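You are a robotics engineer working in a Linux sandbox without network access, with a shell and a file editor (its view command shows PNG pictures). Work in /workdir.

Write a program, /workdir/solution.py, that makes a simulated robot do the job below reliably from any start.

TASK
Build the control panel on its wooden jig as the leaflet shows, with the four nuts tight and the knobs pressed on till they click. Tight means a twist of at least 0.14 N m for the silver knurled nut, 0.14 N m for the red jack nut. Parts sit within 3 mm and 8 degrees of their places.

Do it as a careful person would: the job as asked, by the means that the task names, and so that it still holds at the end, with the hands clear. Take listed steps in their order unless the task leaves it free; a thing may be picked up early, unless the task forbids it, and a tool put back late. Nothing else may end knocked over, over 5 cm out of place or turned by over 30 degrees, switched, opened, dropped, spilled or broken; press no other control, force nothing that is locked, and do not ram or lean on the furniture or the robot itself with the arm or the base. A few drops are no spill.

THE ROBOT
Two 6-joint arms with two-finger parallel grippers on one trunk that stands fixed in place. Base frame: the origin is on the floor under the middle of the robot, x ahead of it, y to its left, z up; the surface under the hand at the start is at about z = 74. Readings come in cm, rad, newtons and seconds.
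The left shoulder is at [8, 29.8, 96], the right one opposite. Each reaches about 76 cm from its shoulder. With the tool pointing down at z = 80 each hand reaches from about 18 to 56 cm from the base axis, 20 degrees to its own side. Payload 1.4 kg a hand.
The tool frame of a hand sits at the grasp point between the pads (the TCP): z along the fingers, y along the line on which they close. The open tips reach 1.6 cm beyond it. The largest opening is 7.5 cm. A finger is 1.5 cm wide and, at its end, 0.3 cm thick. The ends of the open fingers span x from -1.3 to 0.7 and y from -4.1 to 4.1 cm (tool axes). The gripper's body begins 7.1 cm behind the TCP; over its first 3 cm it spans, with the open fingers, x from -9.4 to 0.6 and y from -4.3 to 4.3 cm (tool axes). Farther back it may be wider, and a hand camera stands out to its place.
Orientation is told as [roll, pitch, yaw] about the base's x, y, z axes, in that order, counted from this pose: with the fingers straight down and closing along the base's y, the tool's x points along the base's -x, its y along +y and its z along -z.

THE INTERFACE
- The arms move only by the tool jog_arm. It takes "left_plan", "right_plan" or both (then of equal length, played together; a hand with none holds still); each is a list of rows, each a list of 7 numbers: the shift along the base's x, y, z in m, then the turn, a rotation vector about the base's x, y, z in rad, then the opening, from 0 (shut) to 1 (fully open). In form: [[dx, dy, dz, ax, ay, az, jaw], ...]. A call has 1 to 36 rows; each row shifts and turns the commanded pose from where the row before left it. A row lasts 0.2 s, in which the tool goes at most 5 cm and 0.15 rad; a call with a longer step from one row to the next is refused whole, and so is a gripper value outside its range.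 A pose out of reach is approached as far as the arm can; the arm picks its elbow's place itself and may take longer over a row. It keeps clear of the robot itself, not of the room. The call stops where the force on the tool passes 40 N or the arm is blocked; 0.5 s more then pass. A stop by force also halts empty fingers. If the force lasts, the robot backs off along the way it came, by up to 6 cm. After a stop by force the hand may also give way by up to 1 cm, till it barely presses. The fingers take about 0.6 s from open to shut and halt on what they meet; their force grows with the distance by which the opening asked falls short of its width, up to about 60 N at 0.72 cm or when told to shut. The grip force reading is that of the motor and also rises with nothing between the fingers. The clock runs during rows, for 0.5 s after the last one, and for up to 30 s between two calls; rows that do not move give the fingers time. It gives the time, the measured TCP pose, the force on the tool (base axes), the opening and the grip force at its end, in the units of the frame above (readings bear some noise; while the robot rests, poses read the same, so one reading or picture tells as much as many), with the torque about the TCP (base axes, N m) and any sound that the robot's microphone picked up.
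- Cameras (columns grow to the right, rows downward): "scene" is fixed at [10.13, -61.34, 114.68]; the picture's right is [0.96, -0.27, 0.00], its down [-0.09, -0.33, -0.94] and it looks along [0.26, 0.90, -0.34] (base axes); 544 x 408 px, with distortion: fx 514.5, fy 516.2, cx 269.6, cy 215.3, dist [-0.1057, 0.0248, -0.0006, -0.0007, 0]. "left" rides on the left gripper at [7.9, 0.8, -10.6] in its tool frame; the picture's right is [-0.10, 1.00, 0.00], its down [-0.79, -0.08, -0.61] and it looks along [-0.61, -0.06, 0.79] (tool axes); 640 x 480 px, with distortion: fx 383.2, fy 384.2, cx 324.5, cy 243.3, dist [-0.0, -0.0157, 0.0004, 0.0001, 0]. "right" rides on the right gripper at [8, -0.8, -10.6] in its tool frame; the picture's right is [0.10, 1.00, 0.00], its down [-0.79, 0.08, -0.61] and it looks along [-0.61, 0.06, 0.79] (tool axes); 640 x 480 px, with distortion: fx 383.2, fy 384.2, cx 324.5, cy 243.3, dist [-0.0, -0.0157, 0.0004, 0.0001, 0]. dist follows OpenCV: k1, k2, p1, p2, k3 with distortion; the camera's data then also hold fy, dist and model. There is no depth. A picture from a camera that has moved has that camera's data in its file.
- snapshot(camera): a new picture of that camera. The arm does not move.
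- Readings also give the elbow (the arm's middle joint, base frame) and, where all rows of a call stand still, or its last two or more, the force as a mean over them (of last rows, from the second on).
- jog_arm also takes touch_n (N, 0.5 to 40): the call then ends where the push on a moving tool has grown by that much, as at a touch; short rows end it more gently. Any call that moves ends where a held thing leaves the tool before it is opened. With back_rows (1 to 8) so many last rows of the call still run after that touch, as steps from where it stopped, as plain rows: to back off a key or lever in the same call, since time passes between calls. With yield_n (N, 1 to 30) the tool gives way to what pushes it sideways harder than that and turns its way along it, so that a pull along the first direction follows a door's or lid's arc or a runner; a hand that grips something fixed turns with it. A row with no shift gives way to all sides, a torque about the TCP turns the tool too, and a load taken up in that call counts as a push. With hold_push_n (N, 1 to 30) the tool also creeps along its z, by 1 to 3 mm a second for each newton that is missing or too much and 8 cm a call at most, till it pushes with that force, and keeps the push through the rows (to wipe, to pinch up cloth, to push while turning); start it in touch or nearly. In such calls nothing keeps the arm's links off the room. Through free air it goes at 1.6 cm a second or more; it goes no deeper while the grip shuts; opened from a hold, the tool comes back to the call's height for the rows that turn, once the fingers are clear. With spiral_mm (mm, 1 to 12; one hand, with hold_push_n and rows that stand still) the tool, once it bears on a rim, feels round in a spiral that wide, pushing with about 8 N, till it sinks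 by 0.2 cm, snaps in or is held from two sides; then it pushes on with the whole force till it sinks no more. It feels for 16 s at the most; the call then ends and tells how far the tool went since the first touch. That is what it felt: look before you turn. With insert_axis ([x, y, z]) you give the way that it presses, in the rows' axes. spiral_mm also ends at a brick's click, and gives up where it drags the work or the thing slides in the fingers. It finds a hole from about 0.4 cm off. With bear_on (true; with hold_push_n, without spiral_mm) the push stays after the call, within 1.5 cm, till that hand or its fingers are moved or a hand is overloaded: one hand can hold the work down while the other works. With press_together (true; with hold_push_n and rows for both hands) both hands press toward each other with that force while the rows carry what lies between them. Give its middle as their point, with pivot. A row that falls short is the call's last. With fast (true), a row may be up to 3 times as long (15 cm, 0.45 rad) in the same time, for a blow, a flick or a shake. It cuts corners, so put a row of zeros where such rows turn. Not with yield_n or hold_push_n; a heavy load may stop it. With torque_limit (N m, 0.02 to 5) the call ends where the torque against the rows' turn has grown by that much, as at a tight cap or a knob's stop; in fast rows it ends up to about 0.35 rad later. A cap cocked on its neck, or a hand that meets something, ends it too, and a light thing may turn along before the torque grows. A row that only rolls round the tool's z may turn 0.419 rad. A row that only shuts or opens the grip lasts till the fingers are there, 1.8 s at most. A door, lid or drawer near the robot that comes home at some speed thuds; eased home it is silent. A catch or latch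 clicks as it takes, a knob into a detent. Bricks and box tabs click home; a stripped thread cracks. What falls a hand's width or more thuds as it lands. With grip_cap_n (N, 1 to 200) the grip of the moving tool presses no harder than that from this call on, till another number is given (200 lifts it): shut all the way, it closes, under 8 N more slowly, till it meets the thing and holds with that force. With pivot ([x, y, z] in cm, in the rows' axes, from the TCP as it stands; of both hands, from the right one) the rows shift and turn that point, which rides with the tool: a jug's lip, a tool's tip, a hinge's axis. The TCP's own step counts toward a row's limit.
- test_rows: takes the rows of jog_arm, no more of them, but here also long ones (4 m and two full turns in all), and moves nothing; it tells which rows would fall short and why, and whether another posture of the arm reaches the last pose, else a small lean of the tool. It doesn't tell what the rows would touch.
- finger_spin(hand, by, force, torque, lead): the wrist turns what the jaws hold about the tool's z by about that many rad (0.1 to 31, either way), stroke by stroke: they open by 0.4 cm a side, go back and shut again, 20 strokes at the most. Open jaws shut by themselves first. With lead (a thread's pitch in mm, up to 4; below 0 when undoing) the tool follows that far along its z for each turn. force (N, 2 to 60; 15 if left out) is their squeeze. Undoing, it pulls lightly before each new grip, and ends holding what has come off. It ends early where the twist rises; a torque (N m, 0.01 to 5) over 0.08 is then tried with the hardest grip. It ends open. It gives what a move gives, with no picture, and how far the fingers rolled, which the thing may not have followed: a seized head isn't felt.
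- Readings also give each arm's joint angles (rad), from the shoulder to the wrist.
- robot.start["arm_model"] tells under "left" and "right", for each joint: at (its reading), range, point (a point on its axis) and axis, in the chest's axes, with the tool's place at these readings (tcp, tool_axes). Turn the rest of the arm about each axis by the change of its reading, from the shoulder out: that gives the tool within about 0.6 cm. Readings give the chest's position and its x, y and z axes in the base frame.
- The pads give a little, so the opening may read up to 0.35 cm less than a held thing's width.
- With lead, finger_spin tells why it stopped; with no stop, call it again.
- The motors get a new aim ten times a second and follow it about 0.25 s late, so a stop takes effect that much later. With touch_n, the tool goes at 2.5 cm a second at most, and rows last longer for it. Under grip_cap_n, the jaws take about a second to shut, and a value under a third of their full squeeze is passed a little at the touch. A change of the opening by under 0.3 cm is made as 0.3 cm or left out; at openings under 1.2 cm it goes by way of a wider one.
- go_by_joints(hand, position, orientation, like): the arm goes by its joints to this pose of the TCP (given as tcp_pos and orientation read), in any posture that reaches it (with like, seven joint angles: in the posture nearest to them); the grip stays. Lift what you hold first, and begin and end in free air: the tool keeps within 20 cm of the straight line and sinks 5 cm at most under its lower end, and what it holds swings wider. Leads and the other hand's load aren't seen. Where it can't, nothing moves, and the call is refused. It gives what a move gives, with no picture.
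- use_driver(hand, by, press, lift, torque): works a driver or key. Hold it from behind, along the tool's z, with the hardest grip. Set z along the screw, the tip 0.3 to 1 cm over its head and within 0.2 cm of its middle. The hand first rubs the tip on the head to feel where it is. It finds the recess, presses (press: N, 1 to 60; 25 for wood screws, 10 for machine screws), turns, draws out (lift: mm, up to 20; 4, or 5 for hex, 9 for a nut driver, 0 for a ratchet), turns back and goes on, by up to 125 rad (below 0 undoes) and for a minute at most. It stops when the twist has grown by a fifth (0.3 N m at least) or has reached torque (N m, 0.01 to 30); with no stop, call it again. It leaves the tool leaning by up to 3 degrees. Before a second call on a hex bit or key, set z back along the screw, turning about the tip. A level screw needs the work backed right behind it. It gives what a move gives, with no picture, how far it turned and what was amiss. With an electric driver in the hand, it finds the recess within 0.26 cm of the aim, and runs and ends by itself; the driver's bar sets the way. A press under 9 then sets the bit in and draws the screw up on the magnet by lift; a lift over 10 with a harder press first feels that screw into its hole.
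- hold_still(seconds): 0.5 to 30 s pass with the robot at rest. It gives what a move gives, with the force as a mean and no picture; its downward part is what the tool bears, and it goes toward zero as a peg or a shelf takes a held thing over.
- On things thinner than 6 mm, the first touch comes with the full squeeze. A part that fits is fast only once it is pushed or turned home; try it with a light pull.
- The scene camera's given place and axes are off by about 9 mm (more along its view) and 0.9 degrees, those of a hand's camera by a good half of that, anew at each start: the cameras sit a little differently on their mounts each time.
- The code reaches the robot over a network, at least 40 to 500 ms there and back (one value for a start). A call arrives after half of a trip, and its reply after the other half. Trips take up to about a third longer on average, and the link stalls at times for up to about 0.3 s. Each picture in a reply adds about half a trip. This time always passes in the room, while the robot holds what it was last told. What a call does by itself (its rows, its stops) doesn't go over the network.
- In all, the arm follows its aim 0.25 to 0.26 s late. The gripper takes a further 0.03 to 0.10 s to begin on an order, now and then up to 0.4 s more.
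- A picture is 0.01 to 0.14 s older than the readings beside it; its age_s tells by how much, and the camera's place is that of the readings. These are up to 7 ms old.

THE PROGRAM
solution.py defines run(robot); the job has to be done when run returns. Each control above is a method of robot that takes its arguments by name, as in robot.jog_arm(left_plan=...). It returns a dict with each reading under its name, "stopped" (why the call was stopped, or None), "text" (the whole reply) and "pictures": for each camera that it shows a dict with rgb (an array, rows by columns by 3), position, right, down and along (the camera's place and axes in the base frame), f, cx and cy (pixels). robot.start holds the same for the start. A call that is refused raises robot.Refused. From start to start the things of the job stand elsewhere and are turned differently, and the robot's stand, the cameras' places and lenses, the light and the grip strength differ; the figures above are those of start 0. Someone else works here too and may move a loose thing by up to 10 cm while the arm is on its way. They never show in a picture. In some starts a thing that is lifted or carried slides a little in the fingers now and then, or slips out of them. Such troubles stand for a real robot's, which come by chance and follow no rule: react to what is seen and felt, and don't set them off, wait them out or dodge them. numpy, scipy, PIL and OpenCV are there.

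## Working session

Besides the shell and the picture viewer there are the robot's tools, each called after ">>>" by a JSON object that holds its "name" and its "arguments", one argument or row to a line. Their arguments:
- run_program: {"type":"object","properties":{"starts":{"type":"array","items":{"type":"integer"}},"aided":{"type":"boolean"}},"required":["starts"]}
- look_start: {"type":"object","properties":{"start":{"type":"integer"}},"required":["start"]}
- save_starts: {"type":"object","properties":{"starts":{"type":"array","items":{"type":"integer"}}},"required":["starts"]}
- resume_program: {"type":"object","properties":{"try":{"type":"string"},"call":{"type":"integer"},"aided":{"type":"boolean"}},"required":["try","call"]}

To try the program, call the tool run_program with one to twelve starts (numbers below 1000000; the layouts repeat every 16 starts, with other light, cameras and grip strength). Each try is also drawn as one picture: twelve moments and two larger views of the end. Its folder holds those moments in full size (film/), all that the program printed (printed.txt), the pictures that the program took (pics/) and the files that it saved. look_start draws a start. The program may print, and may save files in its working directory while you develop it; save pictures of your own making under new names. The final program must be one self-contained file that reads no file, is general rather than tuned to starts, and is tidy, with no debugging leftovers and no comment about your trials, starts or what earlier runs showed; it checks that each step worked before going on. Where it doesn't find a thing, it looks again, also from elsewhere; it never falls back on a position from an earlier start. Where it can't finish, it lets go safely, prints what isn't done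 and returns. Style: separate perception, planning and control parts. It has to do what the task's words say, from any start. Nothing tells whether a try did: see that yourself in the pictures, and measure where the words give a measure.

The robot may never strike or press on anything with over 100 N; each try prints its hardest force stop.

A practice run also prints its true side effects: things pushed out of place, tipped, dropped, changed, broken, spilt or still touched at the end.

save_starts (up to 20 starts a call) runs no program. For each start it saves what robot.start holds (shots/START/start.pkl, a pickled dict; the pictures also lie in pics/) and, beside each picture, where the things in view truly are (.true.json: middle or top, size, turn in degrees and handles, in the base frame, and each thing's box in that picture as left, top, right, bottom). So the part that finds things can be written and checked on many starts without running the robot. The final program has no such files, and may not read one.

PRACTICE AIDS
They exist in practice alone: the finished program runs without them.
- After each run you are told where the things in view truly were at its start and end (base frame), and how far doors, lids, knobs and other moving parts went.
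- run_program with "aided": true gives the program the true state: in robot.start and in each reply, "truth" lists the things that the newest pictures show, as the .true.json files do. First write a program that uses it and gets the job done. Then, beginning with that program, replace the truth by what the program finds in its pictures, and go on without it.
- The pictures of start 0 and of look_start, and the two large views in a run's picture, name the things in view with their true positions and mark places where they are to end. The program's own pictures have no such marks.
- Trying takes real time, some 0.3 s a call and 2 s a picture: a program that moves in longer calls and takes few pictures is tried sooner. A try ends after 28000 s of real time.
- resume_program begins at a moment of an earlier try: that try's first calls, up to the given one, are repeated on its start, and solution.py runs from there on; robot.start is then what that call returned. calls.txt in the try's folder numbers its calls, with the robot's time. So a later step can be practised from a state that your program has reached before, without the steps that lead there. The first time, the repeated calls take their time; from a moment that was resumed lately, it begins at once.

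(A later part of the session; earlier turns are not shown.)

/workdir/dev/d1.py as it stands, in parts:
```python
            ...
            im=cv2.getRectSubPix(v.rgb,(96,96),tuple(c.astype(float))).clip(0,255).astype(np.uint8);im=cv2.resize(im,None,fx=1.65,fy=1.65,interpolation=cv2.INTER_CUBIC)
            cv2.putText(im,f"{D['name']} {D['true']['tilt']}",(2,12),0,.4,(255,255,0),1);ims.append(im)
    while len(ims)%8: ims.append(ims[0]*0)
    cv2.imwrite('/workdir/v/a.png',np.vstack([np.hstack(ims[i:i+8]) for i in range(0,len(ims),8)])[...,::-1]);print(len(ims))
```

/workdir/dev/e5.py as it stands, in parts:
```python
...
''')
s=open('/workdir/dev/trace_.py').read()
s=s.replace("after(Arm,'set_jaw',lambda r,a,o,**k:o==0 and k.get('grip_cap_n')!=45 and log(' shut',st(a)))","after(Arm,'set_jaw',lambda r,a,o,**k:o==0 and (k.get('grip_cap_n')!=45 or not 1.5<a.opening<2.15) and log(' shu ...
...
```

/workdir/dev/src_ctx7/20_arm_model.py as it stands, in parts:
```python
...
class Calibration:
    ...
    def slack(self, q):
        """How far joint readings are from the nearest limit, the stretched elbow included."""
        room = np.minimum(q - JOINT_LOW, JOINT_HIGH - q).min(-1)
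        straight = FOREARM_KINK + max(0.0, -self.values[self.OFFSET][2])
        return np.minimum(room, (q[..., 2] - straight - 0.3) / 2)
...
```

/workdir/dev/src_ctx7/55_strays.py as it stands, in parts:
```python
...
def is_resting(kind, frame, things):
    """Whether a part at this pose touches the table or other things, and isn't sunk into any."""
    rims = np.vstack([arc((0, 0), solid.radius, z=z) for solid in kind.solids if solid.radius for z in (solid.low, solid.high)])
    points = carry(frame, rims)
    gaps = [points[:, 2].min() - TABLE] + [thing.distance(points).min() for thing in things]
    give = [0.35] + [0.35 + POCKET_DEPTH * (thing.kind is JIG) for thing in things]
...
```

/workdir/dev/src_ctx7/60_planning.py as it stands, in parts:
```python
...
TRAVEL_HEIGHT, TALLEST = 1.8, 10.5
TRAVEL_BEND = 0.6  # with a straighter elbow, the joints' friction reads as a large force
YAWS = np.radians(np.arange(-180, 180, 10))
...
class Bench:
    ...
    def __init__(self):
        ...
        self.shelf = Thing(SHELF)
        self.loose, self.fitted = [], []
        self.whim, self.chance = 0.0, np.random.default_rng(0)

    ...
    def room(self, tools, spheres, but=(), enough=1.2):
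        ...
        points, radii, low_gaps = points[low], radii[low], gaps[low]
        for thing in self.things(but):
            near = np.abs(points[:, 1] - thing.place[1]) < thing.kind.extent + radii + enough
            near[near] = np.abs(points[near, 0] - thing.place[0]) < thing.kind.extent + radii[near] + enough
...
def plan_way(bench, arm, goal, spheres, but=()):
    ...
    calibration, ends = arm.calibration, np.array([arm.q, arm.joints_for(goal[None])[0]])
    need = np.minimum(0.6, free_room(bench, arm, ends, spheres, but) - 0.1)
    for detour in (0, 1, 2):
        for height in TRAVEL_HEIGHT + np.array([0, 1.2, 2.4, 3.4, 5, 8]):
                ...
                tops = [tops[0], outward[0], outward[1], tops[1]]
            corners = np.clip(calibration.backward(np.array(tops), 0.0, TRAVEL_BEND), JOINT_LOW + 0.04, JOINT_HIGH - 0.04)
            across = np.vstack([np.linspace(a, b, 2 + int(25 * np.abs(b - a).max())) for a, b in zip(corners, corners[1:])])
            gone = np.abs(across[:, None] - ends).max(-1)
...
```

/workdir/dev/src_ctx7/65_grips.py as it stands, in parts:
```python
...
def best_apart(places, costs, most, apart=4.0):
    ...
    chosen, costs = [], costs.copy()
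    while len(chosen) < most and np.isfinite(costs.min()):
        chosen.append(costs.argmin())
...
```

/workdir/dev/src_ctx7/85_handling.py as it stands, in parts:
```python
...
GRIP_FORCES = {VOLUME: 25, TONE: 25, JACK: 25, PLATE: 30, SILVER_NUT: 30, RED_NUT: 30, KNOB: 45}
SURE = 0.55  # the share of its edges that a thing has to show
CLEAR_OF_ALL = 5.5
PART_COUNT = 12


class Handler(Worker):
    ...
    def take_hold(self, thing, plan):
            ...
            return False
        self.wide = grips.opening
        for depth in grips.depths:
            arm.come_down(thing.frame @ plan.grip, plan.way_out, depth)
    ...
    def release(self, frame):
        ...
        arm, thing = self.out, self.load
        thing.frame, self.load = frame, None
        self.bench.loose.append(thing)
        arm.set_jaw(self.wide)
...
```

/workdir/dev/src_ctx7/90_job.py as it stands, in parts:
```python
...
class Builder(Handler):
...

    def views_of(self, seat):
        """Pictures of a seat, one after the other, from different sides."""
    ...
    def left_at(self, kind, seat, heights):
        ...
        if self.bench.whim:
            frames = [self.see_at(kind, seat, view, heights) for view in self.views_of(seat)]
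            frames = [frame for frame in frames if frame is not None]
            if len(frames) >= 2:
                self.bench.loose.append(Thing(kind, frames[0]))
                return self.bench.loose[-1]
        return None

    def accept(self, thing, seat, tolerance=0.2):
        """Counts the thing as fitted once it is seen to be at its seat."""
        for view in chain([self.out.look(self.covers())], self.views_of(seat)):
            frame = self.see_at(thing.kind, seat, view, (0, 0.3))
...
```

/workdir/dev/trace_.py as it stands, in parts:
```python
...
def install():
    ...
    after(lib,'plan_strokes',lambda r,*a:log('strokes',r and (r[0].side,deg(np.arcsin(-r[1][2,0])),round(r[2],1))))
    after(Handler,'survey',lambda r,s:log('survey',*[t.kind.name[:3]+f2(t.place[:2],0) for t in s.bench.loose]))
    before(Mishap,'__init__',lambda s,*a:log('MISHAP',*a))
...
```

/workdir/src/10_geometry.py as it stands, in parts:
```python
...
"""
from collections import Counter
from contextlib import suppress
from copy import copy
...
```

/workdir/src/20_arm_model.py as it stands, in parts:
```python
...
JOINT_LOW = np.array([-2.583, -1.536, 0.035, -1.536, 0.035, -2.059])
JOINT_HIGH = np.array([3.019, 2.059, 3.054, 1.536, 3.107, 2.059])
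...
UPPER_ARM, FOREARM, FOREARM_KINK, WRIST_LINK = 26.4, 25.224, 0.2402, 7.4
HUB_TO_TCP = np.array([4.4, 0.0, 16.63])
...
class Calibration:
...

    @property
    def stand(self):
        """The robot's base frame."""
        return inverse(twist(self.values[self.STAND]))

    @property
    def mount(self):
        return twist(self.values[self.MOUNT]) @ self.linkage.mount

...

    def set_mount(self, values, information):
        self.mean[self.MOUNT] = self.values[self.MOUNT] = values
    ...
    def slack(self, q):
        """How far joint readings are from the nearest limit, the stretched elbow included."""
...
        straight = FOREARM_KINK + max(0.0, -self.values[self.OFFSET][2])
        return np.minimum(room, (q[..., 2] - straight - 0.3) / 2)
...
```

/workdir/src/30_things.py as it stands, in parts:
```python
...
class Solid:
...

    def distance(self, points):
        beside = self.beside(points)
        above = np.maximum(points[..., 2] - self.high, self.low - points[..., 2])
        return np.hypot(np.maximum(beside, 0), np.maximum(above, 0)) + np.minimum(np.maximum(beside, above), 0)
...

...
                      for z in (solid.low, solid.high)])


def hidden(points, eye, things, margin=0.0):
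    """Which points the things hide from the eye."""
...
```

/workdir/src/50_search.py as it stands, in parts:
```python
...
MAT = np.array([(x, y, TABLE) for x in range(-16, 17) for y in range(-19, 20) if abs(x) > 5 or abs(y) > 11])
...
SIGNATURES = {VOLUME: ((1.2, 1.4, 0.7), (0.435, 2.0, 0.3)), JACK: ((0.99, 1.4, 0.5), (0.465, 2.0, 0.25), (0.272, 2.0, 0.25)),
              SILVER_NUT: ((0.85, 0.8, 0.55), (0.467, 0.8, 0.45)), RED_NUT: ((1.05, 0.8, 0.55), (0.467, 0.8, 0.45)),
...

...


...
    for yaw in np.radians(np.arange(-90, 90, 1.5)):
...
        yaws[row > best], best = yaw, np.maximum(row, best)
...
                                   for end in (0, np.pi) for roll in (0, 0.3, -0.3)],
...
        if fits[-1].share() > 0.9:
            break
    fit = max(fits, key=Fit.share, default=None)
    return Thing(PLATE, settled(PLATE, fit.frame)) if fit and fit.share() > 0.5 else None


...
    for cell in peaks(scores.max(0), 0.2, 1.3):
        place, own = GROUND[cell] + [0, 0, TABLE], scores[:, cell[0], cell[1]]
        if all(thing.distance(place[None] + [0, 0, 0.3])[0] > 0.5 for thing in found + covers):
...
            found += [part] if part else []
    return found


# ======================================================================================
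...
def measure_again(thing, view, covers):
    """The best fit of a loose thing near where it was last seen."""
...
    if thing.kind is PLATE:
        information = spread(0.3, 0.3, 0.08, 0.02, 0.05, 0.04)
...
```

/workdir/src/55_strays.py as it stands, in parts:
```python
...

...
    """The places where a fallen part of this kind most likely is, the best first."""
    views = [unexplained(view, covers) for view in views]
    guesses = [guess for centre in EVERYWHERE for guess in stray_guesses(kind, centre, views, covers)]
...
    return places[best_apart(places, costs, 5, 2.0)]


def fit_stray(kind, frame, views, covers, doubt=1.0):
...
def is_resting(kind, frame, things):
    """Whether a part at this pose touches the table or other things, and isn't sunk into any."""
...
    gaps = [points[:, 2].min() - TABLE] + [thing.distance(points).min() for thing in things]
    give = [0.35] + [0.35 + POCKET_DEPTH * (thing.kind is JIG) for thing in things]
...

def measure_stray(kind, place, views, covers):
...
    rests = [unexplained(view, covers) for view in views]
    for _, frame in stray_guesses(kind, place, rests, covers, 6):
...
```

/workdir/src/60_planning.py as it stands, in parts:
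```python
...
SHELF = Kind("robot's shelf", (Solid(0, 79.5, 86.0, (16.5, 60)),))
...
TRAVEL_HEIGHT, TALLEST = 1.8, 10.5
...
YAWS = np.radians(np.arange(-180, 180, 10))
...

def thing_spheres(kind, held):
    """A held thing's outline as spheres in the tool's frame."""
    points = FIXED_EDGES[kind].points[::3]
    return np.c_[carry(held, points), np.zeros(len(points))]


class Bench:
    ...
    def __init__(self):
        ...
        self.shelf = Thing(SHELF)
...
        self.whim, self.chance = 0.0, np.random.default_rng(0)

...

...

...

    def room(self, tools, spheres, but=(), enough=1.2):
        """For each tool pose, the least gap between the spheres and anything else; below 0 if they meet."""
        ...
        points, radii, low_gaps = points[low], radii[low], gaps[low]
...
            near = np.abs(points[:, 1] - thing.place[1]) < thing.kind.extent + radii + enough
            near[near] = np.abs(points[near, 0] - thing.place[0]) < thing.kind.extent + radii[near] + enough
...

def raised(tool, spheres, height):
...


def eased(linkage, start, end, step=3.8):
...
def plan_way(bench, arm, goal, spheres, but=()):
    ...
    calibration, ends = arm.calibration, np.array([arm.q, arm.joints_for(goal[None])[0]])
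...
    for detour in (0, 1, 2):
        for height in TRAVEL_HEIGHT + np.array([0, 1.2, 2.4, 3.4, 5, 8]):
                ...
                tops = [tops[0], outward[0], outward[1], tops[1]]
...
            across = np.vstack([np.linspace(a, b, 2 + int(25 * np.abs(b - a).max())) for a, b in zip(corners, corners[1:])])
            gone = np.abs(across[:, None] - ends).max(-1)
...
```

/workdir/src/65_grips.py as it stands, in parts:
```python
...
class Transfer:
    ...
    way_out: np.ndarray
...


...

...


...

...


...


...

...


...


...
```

```bash
cd /workdir/dev; cp -r ../src src_ctx7; cat > e47.py <<'E'
from ed import *
# --- joint limits on the true angles, and no silent re-basing
sub('''JOINT_HIGH = np.array([3.019, 2.059, 3.054, 1.536, 3.107, 2.059])
''','''JOINT_HIGH = np.array([3.019, 2.059, 3.054, 1.536, 3.107, 2.059])
JOINT_STOPS = JOINT_HIGH - [0, 0, 0, 0.06, 0, 0]  # the true angles beyond which the joints don't follow
''')
sub('''    def set_mount(self''','''    @property
    def limits(self):
        """The least and the greatest joint readings that the arm can get to."""
        offsets = self.values[self.OFFSET]
        return np.maximum(JOINT_LOW, JOINT_LOW - offsets), np.minimum(JOINT_HIGH, JOINT_STOPS - offsets)

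    def set_mount(self''')
sub('''        room = np.minimum(q - JOINT_LOW, JOINT_HIGH - q).min(-1)
''','''        low, high = self.limits
        room = np.minimum(q - low, high - q).min(-1)
''')
sub('''            corners = np.clip(calibration.backward(np.array(tops), 0.0, TRAVEL_BEND), JOINT_LOW + 0.04, JOINT_HIGH - 0.04)
''','''            corners = np.clip(calibration.backward(np.array(tops), 0.0, TRAVEL_BEND), low + 0.03, high - 0.03)
''')
sub('''    need = np.minimum(0.6, free_room(bench, arm, ends, spheres, but) - 0.1)
''','''    need, (low, high) = np.minimum(0.6, free_room(bench, arm, ends, spheres, but) - 0.1), calibration.limits
''')
sub("TRAVEL_BEND = 0.6  # with a straighter elbow, the joints' friction reads as a large force","TRAVEL_BEND = 0.5  # with a straighter elbow, the arm follows poorly")
sub('''        if not stopped and not touching:
            lag = np.clip(self.linkage.backward(self.aim) - self.q, -MOST_LAG, MOST_LAG)
            self.aim = self.linkage.forward(self.q + lag)[0]
            self.lag += np.clip(np.abs(self.q - before).max() / 0.3, 0.4, 0.8) * (lag - self.lag)
        return stopped
''','''        if not stopped and not touching:
            self.learn_lag(np.abs(self.q - before).max())
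        return stopped

    def learn_lag(self, moved):
        """At rest in free air. A gap too wide for a lag means that the robot's aim is another one than thought."""
        wanted, (low, high) = self.linkage.backward(self.aim), self.calibration.limits
        gap = untwist(inverse(self.told) @ self.aim)
        if ((wanted < low + 0.01) | (wanted > high - 0.01)).any():
            return
        if norm(gap[:3]) > 0.6 or norm(gap[3:]) > 0.03:
            self.aim, self.lag = self.told, np.zeros(6)
        else:
            self.lag += np.clip(moved / 0.3, 0.4, 0.8) * (np.clip(wanted - self.q, -MOST_LAG, MOST_LAG) - self.lag)
''')
sub('''        """Plays joint readings, one a row. Tells whether a limit that was asked for ended the move.

        The soft arm rests a little off its aim; that lag is learnt in free air and allowed for.
        """''','''        """Plays joint readings, one a row. Tells whether a limit that was asked for ended the move.

        The soft arm rests a little off its aim; that lag is allowed for.
        """''')

# --- things
sub('''    def distance(self, points):
        local = carry(inverse(self.frame), points)
''','''    @property
    def is_stray(self):
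        """Whether it is a round part that doesn't stand on the table."""
        return self.kind is not PLATE and (lean(self.frame) > 0.01 or self.place[2] > TABLE + 0.01)

    def distance(self, points):
        local = carry(inverse(self.frame), points)
''')
sub('''def hidden(points''','''def rims(kind):
    """Points on the rims of a round part."""
    return np.vstack([arc((0, 0), solid.radius, z=z) for solid in kind.solids if solid.radius
                      for z in (solid.low, solid.high)])


def hidden(points''')
sub('''    rims = np.vstack([arc((0, 0), solid.radius, z=z) for solid in kind.solids if solid.radius for z in (solid.low, solid.high)])
    points = carry(frame, rims)
''','''    points = carry(frame, rims(kind))
''')
sub("from contextlib import suppress","from collections import Counter\nfrom contextlib import suppress")

# --- the plate at any height
redef('find_plate','''
def likely_plate(holes, heights, place, yaw):
    """The height and pitch at which a plate near this place best explains the maps of holes, as a pose."""
    pitches = turn_about(0, np.radians([0, 8, -8, 16, -16, 24, -24]))
    frames = np.array([upright(place + (TABLE + z) * UP, yaw) @ pose(pitch) for pitch in pitches for z in heights])
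    spots = PLATE_HOLES @ np.swapaxes(frames[:, :3, :3], 1, 2) + frames[:, None, :3, 3]
    cells = np.clip(np.round((spots - GROUND[0, 0])[..., :2] / CELL), 0, np.array(GROUND.shape[:2]) - 1).astype(int)
    gaps = np.abs(spots[..., 2:] - TABLE - heights)
    scores = holes[gaps.argmin(-1), cells[..., 0], cells[..., 1]] * (gaps.min(-1) < 0.5)
    return frames[np.argmax(scores.mean(1) - 0.2 * lean(frames))]


def find_plate(views, covers, heights):
    """The plate, found by its row of holes; they may be at any of these heights over the table."""
    maps = [[overhead.ring(0.51, z) for z in heights] for overhead in map(Overhead, views)]
    holes = np.array([cv2.dilate(level.astype(np.float32), np.ones((3, 3), np.uint8))
                      for level in fused(views, maps, covers, np.mean(heights))])
    anywhere = holes.max(0)
    best, yaws, fits = np.zeros(anywhere.shape), np.zeros(anywhere.shape), []
    for yaw in np.radians(np.arange(-90, 90, 1.5)):
        row = sum(cv2.warpAffine(anywhere, np.array([[1, 0, -dy], [0, 1, -dx]]), anywhere.shape[::-1])
                  for dx, dy, _ in carry(upright((0, 0, 0), yaw), PLATE_HOLES) / CELL) / 4
        yaws[row > best], best = yaw, np.maximum(row, best)
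    for cell in islice(peaks(best, 0.2, 2.0), 2 + len(heights) // 2):
        frame = likely_plate(holes, heights, GROUND[cell], yaws[cell])
        fits.append(measure_plate([frame @ upright((0, 0, 0), end) @ pose(turn_about(1, roll))
                                   for end in (0, np.pi) for roll in (0, 0.3, -0.3)],
                                  clearest(views, carry(frame, PLATE_HOLES), covers, 4), covers))
        if fits[-1].share() > 0.9:
            break
    fit = max(fits, key=Fit.share, default=None)
    return Thing(PLATE, settled(PLATE, fit.frame)) if fit and fit.share() > 0.5 else None
''')
redef('search_table','''
def search_table(views, covers):
    """The parts that stand on the table in the views."""
    maps = [[sum(weight * overhead.ring(radius, z) for radius, z, weight in rings) for rings in SIGNATURES.values()]
            for overhead in map(Overhead, views)]
    scores, found = np.array(fused(views, maps, covers, 0.8)), []
    for cell in peaks(scores.max(0), 0.2, 1.3):
        place, own = GROUND[cell] + [0, 0, TABLE], scores[:, cell[0], cell[1]]
        if all(thing.distance(place[None] + [0, 0, 0.3])[0] > 0.5 for thing in found + covers):
            kinds = [kind for kind, score in zip(SIGNATURES, own) if score > 0.6 * own.max()]
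            part = name_part(place, kinds, views, covers + found)
            found += [part] if part else []
    return found
''')
sub('''SIGNATURES = {''','''NEAR_TABLE, ANY_HEIGHT = np.array([0.2, 0.8, 1.4]), np.arange(0.2, 7, 0.62)
SIGNATURES = {''')
sub('''    """The best fit of a loose thing near where it was last seen."""
''','''    """The best fit of a loose thing near where it was last seen."""
    if thing.is_stray:
        return fit_stray(thing.kind, thing.frame, [view], covers, 0.5)
''')

# --- strays
redef('stray_spots','''
def stray_spots(kind, views, covers, last_touch, in_vain):
    """The places where a fallen part of this kind most likely is, the best first."""
    views = [unexplained(view, covers) for view in views]
    guesses = [guess for centre in EVERYWHERE for guess in stray_guesses(kind, centre, views, covers)]
    places = np.array([carry(frame, kind.middle) for _, frame in guesses]).reshape(-1, 3)
    costs = 0.0015 * norm(places - last_touch) - [score for score, _ in guesses]
    costs += 0.05 * sum(norm(places - place) < 1.5 for place in in_vain)
    return places[best_apart(places, costs, 5, 2.0)]
''')
redef('measure_stray','''
def measure_stray(kind, place, views, covers):
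    """The evidence for a fallen part near this place, and the part if that is enough."""
    views, options = clearest(views, place[None], covers, 4), [(0, 0.0, None)]
    rests = [unexplained(view, covers) for view in views]
    for _, frame in stray_guesses(kind, place, rests, covers, 6):
        fit = fit_stray(kind, turned_to_tab(kind, frame, views), views, covers)
        flipped = kind in NUTS and lean(fit.frame) > np.pi / 2
        frame = fit.frame @ pose(turn_about(0, np.pi), 2 * kind.middle) if flipped else fit.frame
        shown = np.mean([evidence(kind, frame, view, covers) for view in rests])
        if shown > 0.45 and is_resting(kind, frame, covers):
            stands = lean(frame) < 0.15 and frame[2, 3] < TABLE + 0.3
            options.append((fit.matched.sum() + 5 * len(views) * shown, shown, Thing(kind, settled(kind, frame) if stands else frame)))
    return max(options, key=lambda option: option[0])[1:]
''')
sub('''    while len(chosen) < most and np.isfinite(costs.min()):''','''    while len(chosen) < most and np.isfinite(costs).any():''')

# --- planning
sub('''TRAVEL_HEIGHT, TALLEST''','''CLUTTER = Kind("whatever may have fallen on the jig", (Solid(2.0, TABLE, 4.5, tuple(JIG_HALF - 1)),))
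TRAVEL_HEIGHT, TALLEST''')
sub('''        self.loose, self.fitted = [], []
''','''        self.loose, self.fitted, self.unseen = [], [], []
        self.surveyed = False
''')
sub('''    def room(self, tools''','''    def missing(self):
        """The kinds of the parts that aren't accounted for, one entry a part."""
        return list((Counter(KIT) - Counter(thing.kind for thing in self.loose + self.fitted)).elements())

    def forget(self):
        self.loose, self.unseen, self.surveyed = [], [Thing(CLUTTER)], False

    def room(self, tools''')
sub("        for thing in self.things(but):\n            near =","        for thing in self.things(but) + self.unseen:\n            near =")
redef('edge_grips','''
def edge_grips(frame, least_depth):
    """Pinches across the plate, reaching as far below its top as the table or the jig lets them."""
    grips, costs = [], []
    for y, wanted, yaw in product((0.3, -1.1, 1.1, -2.2, 2.2), (0.6, 0.4), (np.pi / 2, -np.pi / 2)):
        tips = carry(frame, [(x, y + side, 0) for x in (-2.6, -1.8, 1.8, 2.6) for side in (-0.5, 0.5)])
        floor = np.where(JIG.solids[0].beside(tips) < 0.3, 0, TABLE)
        depth = np.clip((tips[:, 2] - floor).min(), least_depth, wanted)
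        for tilt in np.radians([0, 10, 20, -10] if depth > 0.5 else [0]):
            grips.append(shift(y=y, z=-depth) @ round_grips(yaw, tilt, 0))
            costs.append(0.12 * abs(y - 0.3) + 2 * abs(tilt) + 0.6 - depth)
    return Grips(np.array([grips]), np.array(costs), PLATE.width, PLATE.width + 1.0, depths=(0.05, 0.2))
''')
sub('''def visit_costs(bench''','''def pinches_itself(kind, grips, width):
    """For each grip, whether the closing fingers would meet the part elsewhere than at this width."""
    back = inverse(grips)
    x, y, z = np.moveaxis(TIPPED_EDGES[kind].points @ np.swapaxes(back[:, :3, :3], 1, 2) + back[:, None, :3, 3], -1, 0)
    within = (x > finger_section(z)[0] - 0.15) & (x < FINGER_FRONT + 0.15) & (z < TIP + 0.15)
    return (within & (np.abs(y) > width / 2 + 0.03)).any(1)


def stray_grips(part):
    """Pinches across the broad bodies of a part that lies anyhow; those are best in which it can be stood up."""
    for solid in (solid for solid in part.kind.solids if solid.radius > 0.8):
        leeway = max((solid.high - solid.low) / 2 - 0.4, 0)
        yaws, tilts, aside, past = np.array(list(product(YAWS, YAWS, {0, leeway, -leeway}, (0.45, 0.28, 0.15)))).T
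        axes = hand_turn(yaws, tilts)
        grips = pose(axes, np.outer((solid.low + solid.high) / 2 + aside, UP) - (TIP - past)[:, None] * axes[..., 2])
        _, rolled, steep = (part.frame[2, :3] @ axes).T
        if part.kind in NUTS:
            tilts = wrap(2 * tilts) / 2
        costs = (2.5 * np.abs(tilts - np.clip(tilts, TILTS[0], TILTS[-1])) + 0.4 * np.abs(tilts) + 1.5 * (0.45 - past)
                 + np.abs(aside) + 1.5 * np.abs(rolled) + (1 + steep) + 0.4 * (solid.high - solid.low < 0.5))
        good = (steep < -0.68) & (np.abs(rolled) < 0.6)
        good[good] = ~pinches_itself(part.kind, grips[good], 2 * solid.radius)
        for gap, extra in ((1.2, 0), (0.6, 0.5)):
            yield Grips(grips[good], costs[good] + extra, 2 * solid.radius, 2 * solid.radius + gap, 0.0)


def visit_costs(bench''')
sub('''def plan_put_down(bench''','''def plan_rescue(bench, arms, part):
    """How to take up a stray part, or None."""
    options = [(np.inf, None)]
    for grips, arm in product(stray_grips(part), arms):
        costs = bench.varied(grips.costs) + visit_costs(bench, arm, part.frame @ grips.poses, grips.opening, [part],
                                                        LIFT * UP, grips.least_room)
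        options += [(cost, Transfer(cost, arm, grips, grip, LIFT * UP)) for cost, grip in zip(costs, grips.poses)]
    return min(options, key=lambda option: option[0])[1]


def stood_up(kind, held, spot):
    """Poses in which the hand can hold a round part on a spot of the table, and how far it leans in each."""
    frames = pose(hand_turn(YAWS[:, None], TILTS).reshape(-1, 3, 3) @ held[:3, :3])
    lowest = (frames[:, 2, :3] @ rims(kind).T).min(1)
    frames[:, :3, 3] = spot - frames[:, :3, :3] @ kind.middle * [1, 1, 0] - np.outer(lowest, UP)
    return frames, np.minimum(lean(frames), np.pi - lean(frames)) if kind in NUTS else lean(frames)


def plan_put_down(bench''')
redef('plan_put_down','''
def plan_put_down(bench, arm, kind, held, opening):
    """Where the thing in the hand can be put down in the grip that it has, as upright as may be; or None."""
    if kind is PLATE:
        frames = np.array([frame for frames in plate_spots(bench, ()) for frame in frames]).reshape(-1, 4, 4)
        costs = 2.0 * np.arange(len(frames))
    else:
        choices = [stood_up(kind, held, spot) for spot in free_spots(bench, ())]
        frames = np.array([frames for frames, _ in choices]).reshape(-1, 4, 4)
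        costs = np.ravel([5 * leans + 0.1 * k for k, (_, leans) in enumerate(choices)])
        costs += 0.1 * np.abs(np.arctan2(frames[:, 1, 0], frames[:, 0, 0]))
    tools = raised(frames @ inverse(held), hand_spheres(opening), TABLE)
    costs += visit_costs(bench, arm, tools, opening, (), 3 * UP)
    return frames[costs.argmin()] if np.isfinite(costs).any() else None
''')
redef('raised','''
def raised(tool, spheres, height):
    """Tool poses, lifted if need be till the spheres are above the height."""
    lowest = (tool[..., 2, :3] @ spheres[:, :3].T - spheres[:, 3]).min(-1) + tool[..., 2, 3]
    return pose(place=np.maximum(height - lowest, 0)[..., None] * UP) @ tool
''')
sub('''    goal: np.ndarray
    final: bool
''','''    goal: np.ndarray = None
    final: bool = False
''')
redef('thing_spheres','''
def thing_spheres(kind, held):
    """A held thing's outline as spheres in the tool's frame."""
    points = FIXED_EDGES[kind].points[::3]
    return np.c_[carry(held, points), np.zeros(len(points))]
''')

# --- looking
method('best_viewpoint','''
    def best_viewpoint(self, target, distance, variety, shunned=()):
        """The arm and the pose from which a place is best seen, not from the shunned eyes; from farther off if need be."""
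        best = np.inf, None, None
        for farther, arm in product((0, 3, 6), self.arms):
            if best[0] > farther / 3 + 1.0 + variety / 2 or not farther:
                tools, costs = viewpoints(self.bench, arm, target, distance + farther)
                costs += farther / 3 + 0.15 * (arm is not self.out) + variety * self.bench.chance.random(len(costs))
                sides = unit((tools @ arm.linkage.mount)[:, :3, 3] - target)
                costs += sum(1.2 * np.exp(-(norm(sides - unit(eye - target)) / 0.4) ** 2) for eye in shunned)
                best = min([best] + [(cost, arm, tool) for cost, tool in zip(costs, tools)], key=lambda one: one[0])
        return best[1:]

    def views_around(self, place, distances=(19, 19, 21)):
        """Pictures of a place, one after the other, each from another side."""
        eyes = []
        for distance in distances:
            arm, tool = self.best_viewpoint(place, distance, 0.4, eyes)
            if arm:
                view = self.look_from(arm, tool)
                eyes.append(view.eye[:3, 3])
                yield view
''')
method('views_of','')
sub("for view in self.views_of(seat)]","for view in self.views_around(seat[:3, 3])]")
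sub("self.views_of(seat)):","self.views_around(seat[:3, 3], (17, 19, 21))):")
sub('''                self.bench.loose.append(Thing(kind, frames[0]))
                return self.bench.loose[-1]
''','''                self.bench.loose, self.bench.unseen = [Thing(kind, frames[0])], []
                return self.bench.loose[0]
''')

# --- handling
sub("PART_COUNT = 12\n","")
sub("SURE = 0.55  # the share of its edges that a thing has to show\n","SURE, LIKELY = 0.55, 0.33  # the share of its edges that a thing has to show\n")
sub('''        self.load = self.held = self.wide = None
''','''        self.load = self.held = self.wide = None
        self.last_touch, self.in_vain = np.zeros(3), []
''')
method('survey','''
    def survey(self):
        """Finds the loose things anew; after a mishap from other places than before, and the fallen ones too."""
        bench, change = self.bench, min(self.bench.whim, 1.0)
        known, views = [] if bench.surveyed else bench.loose, []

        def search(new_views, heights):
            views.extend(new_views)
            bench.loose = list(known)
            plate = find_plate(views, self.covers() + [bench.shelf], heights) if PLATE in bench.missing() else None
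            bench.loose += [plate] if plate else []
            bench.loose += search_table(views, self.covers() + [bench.shelf])

        search(self.look_over(SURVEY + change * bench.chance.uniform(-3, 3, 3) * [1, 1, 0], 25 - 2 * change, change), NEAR_TABLE)
        if bench.missing():
            search(self.look_over(blind_spots(bench, views, self.covers(bench.loose) + [bench.shelf]), 21, change), NEAR_TABLE)
        if bench.missing() and change:
            places = [np.r_[self.last_touch[:2], -1.0], np.array([0, 5.0, 0]), np.array([0, -5.0, 0])]
            search([view for place in places for view in self.views_around(place, (21, 21, 21))], ANY_HEIGHT)
            for kind in bench.missing():
                bench.loose += self.hunt(kind, views) if kind is not PLATE else []
        bench.unseen, bench.surveyed = [], True

    def hunt(self, kind, views):
        """Looks closely at the places where a fallen part may be. Gives a list with the part, if it is found."""
        covers, found = self.covers() + [self.bench.shelf], []
        for place in stray_spots(kind, views, covers, self.last_touch, self.in_vain):
            views.extend(self.views_around(place))
            found.append(measure_stray(kind, place, views, covers))
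            if found[-1][0] > 1.5:
                break
            self.in_vain.append(place)
        _, part = max(found, key=lambda one: one[0], default=(0, None))
        return [part] if part else []
''')
method('look_again','''
    def look_again(self, thing, view):
        """Measures a thing from close by. Tells whether it is there, and whether all is as it was known."""
        fit = measure_again(thing, view, self.covers([thing]))
        if fit.share() < (LIKELY if thing.is_stray else SURE):
            return False, False
        moved = norm(fit.frame[:3, 3] - thing.place)
        thing.frame = fit.frame if thing.is_stray else settled(thing.kind, fit.frame)
        newcomers = search_table([view], self.covers() + [self.bench.shelf])
        self.bench.loose += newcomers
        return True, moved < 0.6 and not newcomers
''')
sub('''        self.wide = grips.opening
''','''        self.wide, self.last_touch = grips.opening, thing.place
''')
sub('''        thing.frame, self.load = frame, None
''','''        thing.frame, self.load, self.last_touch = frame, None, frame[:3, 3]
''')
method('fetch','''
    def set_right(self, part):
        """Takes up a stray part and stands it on the table, or as nearly so as one grip allows."""
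        plan = plan_rescue(self.bench, self.arms, part)
        if not plan:
            raise Mishap(f"the fallen {part.kind.name} can't be reached")
        if self.take_hold(part, plan):
            self.recover()

    def fetch(self, kind, goal, touched):
        """Takes up a thing of this kind in a grip that suits the goal. Gives the goal, turned as suits the grip."""
        bench, relays = self.bench, 0
        for _ in range(12):
            if not bench.surveyed:
                self.survey()
            things = [thing for thing in bench.loose if thing.kind is kind and not thing.is_stray]
            strays = [thing for thing in bench.loose if thing.is_stray
                      and (thing.kind is kind and not things or bench.jig.distance(thing.place[None])[0] < 3)]
            if strays:
                self.set_right(strays[0])
                continue
            if not things:
                raise Mishap(f"no {kind.name} is to be seen")
            thing, plan = plan_fetch(bench, self.arms, things, goal, touched, fussy=relays < 2)
            if not plan:
                raise Mishap(f"the {kind.name} can't be reached")
            if self.pick(thing, plan):
                if plan.final:
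                    return plan.goal
                self.put_down(plan.goal)
                relays += 1
        raise Mishap(f"the {kind.name} can't be taken")
''')
method('recover','''
    def recover(self):
        """Lifts the hand clear and puts down what it holds. After that, nothing on the table is sure."""
        arm = self.out
        if arm:
            if not self.load and arm.jaw == 0:
                arm.set_jaw(min(max(self.wide, arm.opening + 0.8), FULL_OPENING))
            over_jig = self.bench.jig.distance(arm.tool[None, :3, 3] * [1, 1, 0])[0] < 3
            with suppress(OutOfReach):
                arm.move(raised(arm.tool, hand_spheres(arm.opening), CLEAR_OF_ALL if over_jig else TRAVEL_HEIGHT), step=1.0)
        if self.load:
            frame = plan_put_down(self.bench, arm, self.load.kind, self.held, self.wide)
            if frame is None:
                raise Mishap(f"there is no room to put the {self.load.kind.name} down")
            self.put_down(frame)
        self.bench.forget()
''')
sub('''                if isinstance(mishap, Dropped):
                    self.load = None
''','''                if isinstance(mishap, Dropped):
                    self.load, self.last_touch = None, self.out.tool[:3, 3]
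''')
E
python e47.py && sed -i 's/KINDS={k.name:k for k in tuple(KIT)+(JIG,REST,NEIGHBOURS,SHELF)}/KINDS={k.name:k for k in tuple(KIT)+(JIG,REST,NEIGHBOURS,SHELF,CLUTTER)}/' harness.py
cat > t4.py <<'E'
from lib import *
for d in sorted(glob.glob('/workdir/runs/01[347]_*')):
    if not os.path.exists(d+'/survey.pkl'): continue
    try: views,T,D=load_survey(d)
    except Exception as e: print(d[-8:],e);continue
    t=time.time();p=find_plate(views,[Thing(JIG),Thing(REST)],NEAR_TABLE);t1=time.time();p2=find_plate(views,[Thing(JIG),Thing(REST)],ANY_HEIGHT)
    tp=[x for x in T if x.kind is PLATE][0]
    print(d[-8:],*[q and (np.round(q.place-tp.place,1),float(deg(wrap(heading(q.frame)-heading(tp.frame)))),float(deg(lean(q.frame)))) for q in (p,p2)],f'{t1-t:.1f} {time.time()-t1:.1f}')
E
python t4.py
```

```text
_start13 (array([ 0.1, -0. , -0.1]), -0.2, 0.8) (array([ 9.9, -1.3,  1. ]), 1.5, 11.8) 2.7 7.7
_start15 (array([-0., -0., -0.]), 0.6, 6.0) (array([-0., -0., -0.]), 0.6, 6.0) 2.8 8.0
_start11 (array([ 0.,  0., -0.]), -0.4, 8.0) (array([ 0.,  0., -0.]), -0.4, 8.0) 2.3 6.5
_start13 (array([ 0., -0., -0.]), 0.0, 0.9) (array([ 0., -0., -0.]), 0.0, 0.6) 2.2 6.2
4_start2 (array([ 0., -0., -0.]), 0.0, 1.3) (array([ 0., -0., -0.]), 0.0, 1.3) 2.2 6.5
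4_start3 (array([0., 0., 0.]), 0.1, 17.1) (array([0., 0., 0.]), 0.1, 17.1) 2.3 6.5
4_start4 (array([ 0. ,  0. , -0.1]), 0.1, 1.2) (array([ 0. ,  0. , -0.1]), 0.1, 1.2) 2.3 6.5
4_start5 (array([ 0. , -0. , -0.1]), -0.7, 6.5) (array([ 0. , -0. , -0.1]), -0.7, 6.5) 2.1 6.0
4_start6 (array([ 0., -0., -0.]), 0.1, 0.3) (array([ 0., -0., -0.]), 0.1, 0.4) 2.1 6.0
4_start7 (array([0., 0., 0.]), 0.3, 0.0) (array([0., 0., 0.]), 0.3, 0.0) 2.1 5.9
4_start8 (array([ 0. , -0. ,  0.1]), 0.1, 20.8) (array([ 0. , -0. ,  0.1]), 0.1, 20.8) 2.4 6.9
7_start0 (array([0. , 0. , 0.1]), 0.8, 22.9) (array([0. , 0. , 0.1]), 0.8, 22.9) 2.1 5.9
_start10 (array([ 0., -0., -0.]), 0.0, 0.1) (array([ 0., -0., -0.]), 0.0, 0.1) 2.1 6.1
_start12 (array([-0.,  0., -0.]), -0.4, 0.9) (array([-0.,  0., -0.]), -0.4, 0.9) 2.2 6.6
_start14 (array([ 0.,  0., -0.]), 0.2, 1.1) (array([ 0.,  0., -0.]), 0.2, 1.1) 2.3 6.3
_start17 (array([ 0., -0., -0.]), 0.3, 0.8) (array([ 0., -0., -0.]), 0.3, 0.8) 2.5 6.4
_start19 (array([0., 0., 0.]), 0.2, 17.2) (array([0., 0., 0.]), 0.2, 17.2) 2.2 6.3
_start27 (array([ 0. ,  0.1, -0.1]), -0.4, 8.2) (array([ 0. ,  0.1, -0.1]), -0.4, 8.2) 2.2 6.3
_start31 (array([-0.1,  0.1,  0.2]), 0.8, 7.7) (array([-0.1,  0.1,  0.2]), 0.8, 7.8) 2.6 7.9
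7_start9 (array([-0., -0., -0.]), 0.3, 0.2) (array([-0., -0., -0.]), 0.3, 0.1) 2.3 6.3
```

```bash
cd /workdir/dev; cat > d2.py <<'E'
from d1 import *
for D in cases():
    k=D['kind']
    views=[unpack(v) for v in D['views']];covers=[Thing(KINDS[n],f) for n,f in D['known'] if n!='x' or norm(f[:3,3]-D['at'])>1]
    if k is PLATE:
        p=find_plate(views,covers,ANY_HEIGHT);print(D['name'],'plate',D['true']['tilt'],D['at'].round(1),p and ((p.place-D['at']).round(1),deg(lean(p.frame))));continue
    if D['true']['tilt']<3 and D['at'][2]<-.5: continue
    ev,part=measure_stray(k,D['at']+[.7,-.5,.3],views,covers)
    if part is None: print(D['name'],'none',k.name,D['true']['tilt']);continue
    frame=part.frame
    sh=[round(float(measure_again(part,v,covers).share()),2) for v in views]
    print(D['name'],k.name[:3],D['true']['tilt'],'|',f'{ev:.1f} {deg(lean(frame)):.0f}',(carry(frame,k.middle)-D['at']).round(1),sh)
E
python d2.py
```

```text
288_0 kno 99 | 2.4 30 [-0.1 -0.4  0.1] [0.0, 0.18, 0.18]
288_2 jac 0 | 6.6 2 [ 0.6 -0.3 -0.1] [0.77, 0.73, 0.74]
288_6 plate 0 [ 8.8 -5.8 -2.4] (array([ 0. , -0. ,  0.1]), np.float64(0.0))
290_2 vol 0 | 8.5 1 [ 0.5 -0.2  0. ] [0.84, 0.83, 0.84]
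290_3 ton 57 | 0.9 42 [0.6 0.1 1. ] [0.38, 0.34, 0.32]
290_5 sil 153 | 3.5 29 [-0. -0. -0.] [0.87, 0.72, 0.8]
309_0 kno 99 | 2.2 99 [0.1 0.1 0.4] [0.81, 0.76, 0.72]
309_1 kno 99 | 2.0 99 [0.1 0.1 0.5] [0.76, 0.79, 0.73]
309_2 jac 132 | 2.5 136 [-0.5  0.2  0.6] [0.8, 0.79, 0.7]
309_3 red 0 | 5.4 2 [ 0. -0.  0.] [0.81, 0.85, 0.85]
309_4 kno 99 | 1.8 86 [0.1 0.2 0.3] [0.48, 0.52, 0.57]
310_0 none silver nut 90
310_3 jac 132 | 1.8 51 [-0.4 -0.6  0.6] [0.44, 0.39, 0.49]
310_4 kno 180 | 0.8 113 [ 1.  -0.5  0.8] [0.0, 0.17, 0.54]
310_5 kno 0 | 5.5 0 [ 0.  -0.   0.1] [0.82, 0.79, 0.79]
310_6 plate 16 [-6.3 -1.1 -1.7] (array([ 0. , -0. ,  0.1]), np.float64(15.9))
328_2 red 0 | 4.2 12 [-0.   0.   0.1] [0.81, 0.86, 0.84]
333_0 plate 0 [-2.7 -0.1  0.1] (array([ 0.1, -0.1, -0.3]), np.float64(5.5))
333_1 sil 90 | 1.4 89 [-0. -0. -0.] [0.66, 0.71, 0.7]
333_2 kno 0 | 4.8 0 [ 0.  -0.   0.1] [0.78, 0.81, 0.72]
333_4 red 90 | 1.4 84 [-0.1 -0.   0.1] [0.9, 0.86, 0.84]
340_0 kno 99 | 1.6 99 [ 0.  -0.   0.1] [0.85, 0.7, 0.71]
340_1 sil 0 | 4.1 5 [-0.1  0.   0. ] [0.83, 0.84, 0.77]
340_3 kno 99 | 1.4 101 [ 0.  -0.1  0.2] [0.74, 0.64, 0.66]
340_5 sil 42 | 3.9 39 [ 0. -0. -0.] [0.73, 0.9, 0.88]
345_0 kno 0 | 4.2 1 [ 0.  0. -0.] [0.77, 0.8, 0.82]
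345_1 none silver nut 0
345_2 red 0 | 5.3 1 [-0.   0.   0.1] [0.96, 0.89, 0.93]
345_4 sil 90 | 1.1 76 [ 0.1 -0.1  0.2] [0.57, 0.56, 0.52]
359_0 red 90 | 2.4 89 [ 0.  -0.1  0.1] [0.72, 0.8, 0.78]
359_1 sil 180 | 3.7 10 [-0.1 -0.1  0.7] [0.62, 0.68, 0.73]
359_3 kno 99 | 2.8 99 [-0.  -0.   0.1] [0.97, 0.97, 0.95]
374_0 kno 0 | 5.2 0 [-0. -0.  0.] [0.84, 0.81, 0.82]
374_3 kno 99 | 1.2 105 [-0.8 -0.6  0.4] [0.0, 0.54, 0.47]
374_4 kno 99 | 2.5 100 [ 0.1 -0.1  0. ] [0.91, 0.89, 0.94]
```

```bash
cd /workdir/dev; cat > d6.py <<'E'
from d1 import *
ims=[]
for D in cases():
    if D['name'] not in sys.argv[1:]: continue
    k=D['kind'];views=[unpack(v) for v in D['views']];covers=[Thing(KINDS[n],f) for n,f in D['known'] if n!='x' or norm(f[:3,3]-D['at'])>1]
    ev,part=measure_stray(k,D['at']+[.7,-.5,.3],views,covers);print(D['name'],D['at'].round(1),[v.on_jig for v in views])
    for v in views:
        c=v.pixels(D['at'][None])[0];s=2
        im=draw(v,carry(part.frame,part_edges(k,part.frame,v.eye[:3,3],covers).points) if part else D['at'][None],s);im=cv2.getRectSubPix(im,(210,210),tuple((c*s).astype(float)))
        cv2.putText(im,f"{D['name']} {D['true']['tilt']}",(2,12),0,.4,(255,255,0),1);ims.append(im)
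while len(ims)%6: ims.append(ims[0]*0)
cv2.imwrite('/workdir/v/a.png',np.vstack([np.hstack(ims[i:i+6]) for i in range(0,len(ims),6)])[...,::-1])
E
python d6.py 288_0 290_3 309_4 310_0 310_3 310_4 345_1 359_1 374_3 345_4
```

```text
288_0 [-12.8   6.6  -1.4] [True, True, True]
290_3 [ 0.4 -1.5  1.2] [True, True, True]
309_4 [ 9.7  1.9 -1.4] [True, True, True]
310_0 [ 1.7 -2.6  0.3] [True, True, True]
310_3 [-6.1 -2.6 -1.8] [True, True, True]
310_4 [16.  20.6 -1.6] [True, False, False]
345_1 [0.9 6.5 2. ] [True, True, True]
345_4 [ 0.4 12.4 -1.6] [True, True, True]
359_1 [ 1.5 -3.4  1.4] [True, True, True]
374_3 [15.1 -3.1 -1.4] [True, False, False]
```

View /workdir/v/a.png

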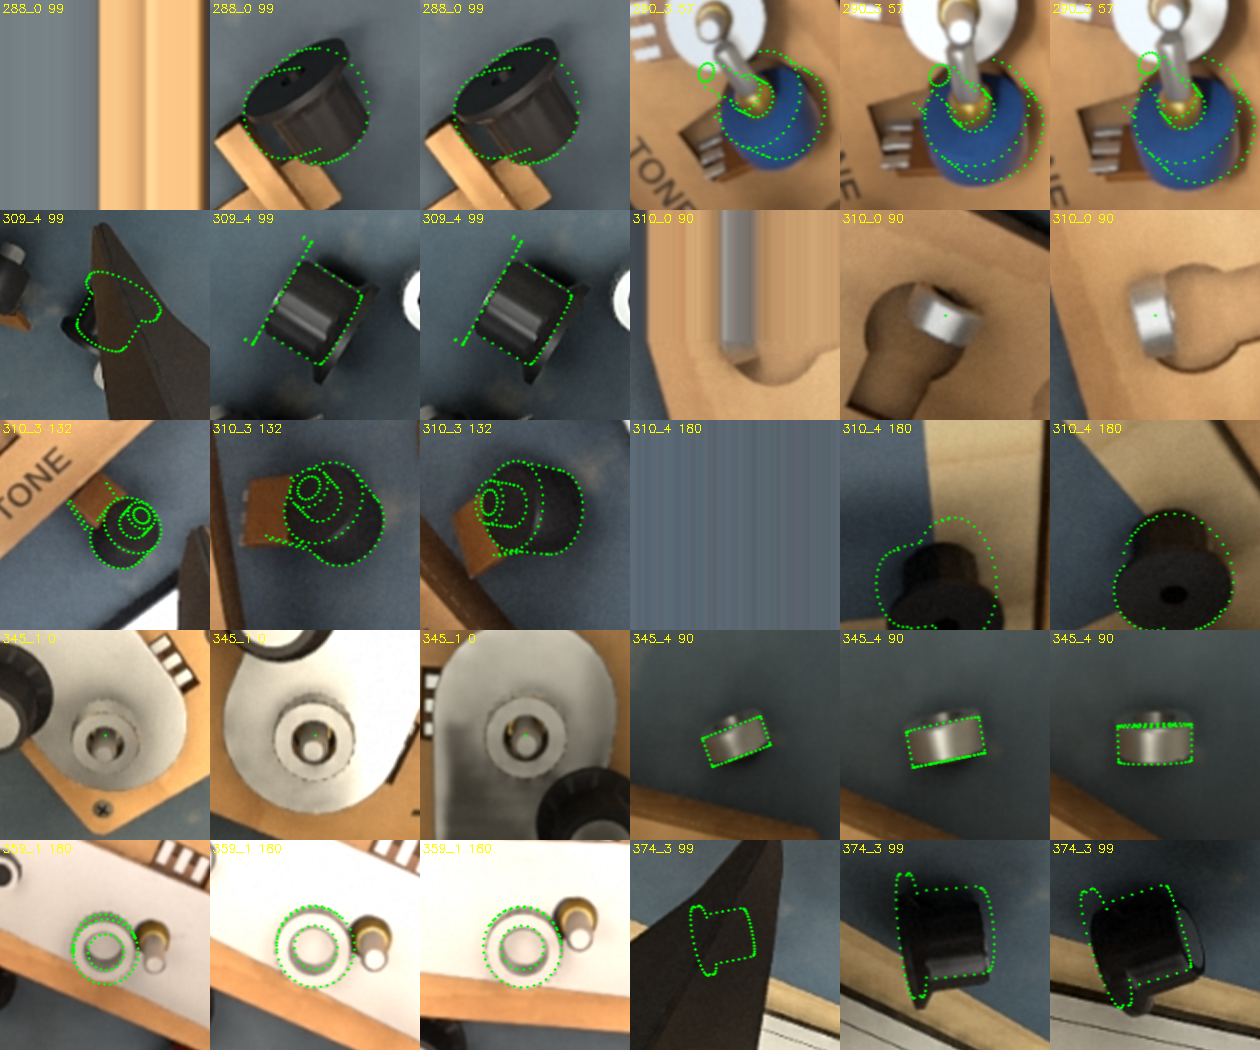

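```bash
cd /workdir/dev; python - <<'E'
s=open('trace_.py').read()
s=s.replace("""*[t.kind.name[:3]+f2(t.place[:2],0) for t in s.bench.loose]))""","""*[t.kind.name[:3]+f2(t.place[:2],0)+('!' if t.is_stray else '') for t in s.bench.loose],'missing',*[k.name[:3] for k in s.bench.missing()]))
    def true_stray(kind,place):
        T=[t for t in R[0].truth or [] if NAME.get(t['name']) is kind]
        if not T: return ''
        at=lambda t:np.array(t['centre'])-np.r_[jig_of(layout()),76.5]
        t=min(T,key=lambda t:norm(at(t)-place));return f"true{f2(at(t),1)}t{t['tilt']}"
    def stray(r,kind,place,views,covers):
        ev,p=r;log(' stray',kind.name[:3],f2(place,1),f'ev {ev:.1f}',p and f2(carry(p.frame,kind.middle),1)+f't{deg(lean(p.frame)):.0f}',true_stray(kind,place))
        near=clearest(views,place[None],covers,5)
        pickle.dump(dict(views=[pack(v) for v in near],kind=kind,place=place,covers=covers,true=true_stray(kind,place)),open(f'{R[0].n:04}x.pkl','wb'))
    after(lib,'measure_stray',stray)
    after(lib,'plan_put_down',lambda r,b,a,k,h,o:log(' put down',r is not None and f2(r[:3,3],1)+f'lean {deg(lean(r)):.0f} tilt {deg(lean(r@inverse(h)@pose(np.diag([-1,1,-1])))):.0f}'))""")
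open('trace_.py','w').write(s)
E
cat > inject.py <<'E'
# development only: lets go of parts on their way, to practise the recovery
from trace_ import *
from drops import let_go
import trace_ as T
def main(robot,p=.42,upto=13):
    rng=np.random.default_rng(layout());old=Handler.carry_to
    def carry_to(s,frame):
        if not s.bench.whim and rng.random()<p:
            at=let_go(s,frame,rng);log('LET GO',s.load.kind.name,f2(at,1));s.out.set_jaw(0)
            raise Dropped('let go of '+s.load.kind.name)
        old(s,frame)
    Handler.carry_to=carry_to
    T.main(robot,upto=upto)
E
cat > sol_inj.py <<'E'
import sys; sys.path.insert(0,'/workdir/dev')
import inject
def run(robot): inject.main(robot)
E
cp sol_inj.py ../solution.py
```

```text
(no output)
```

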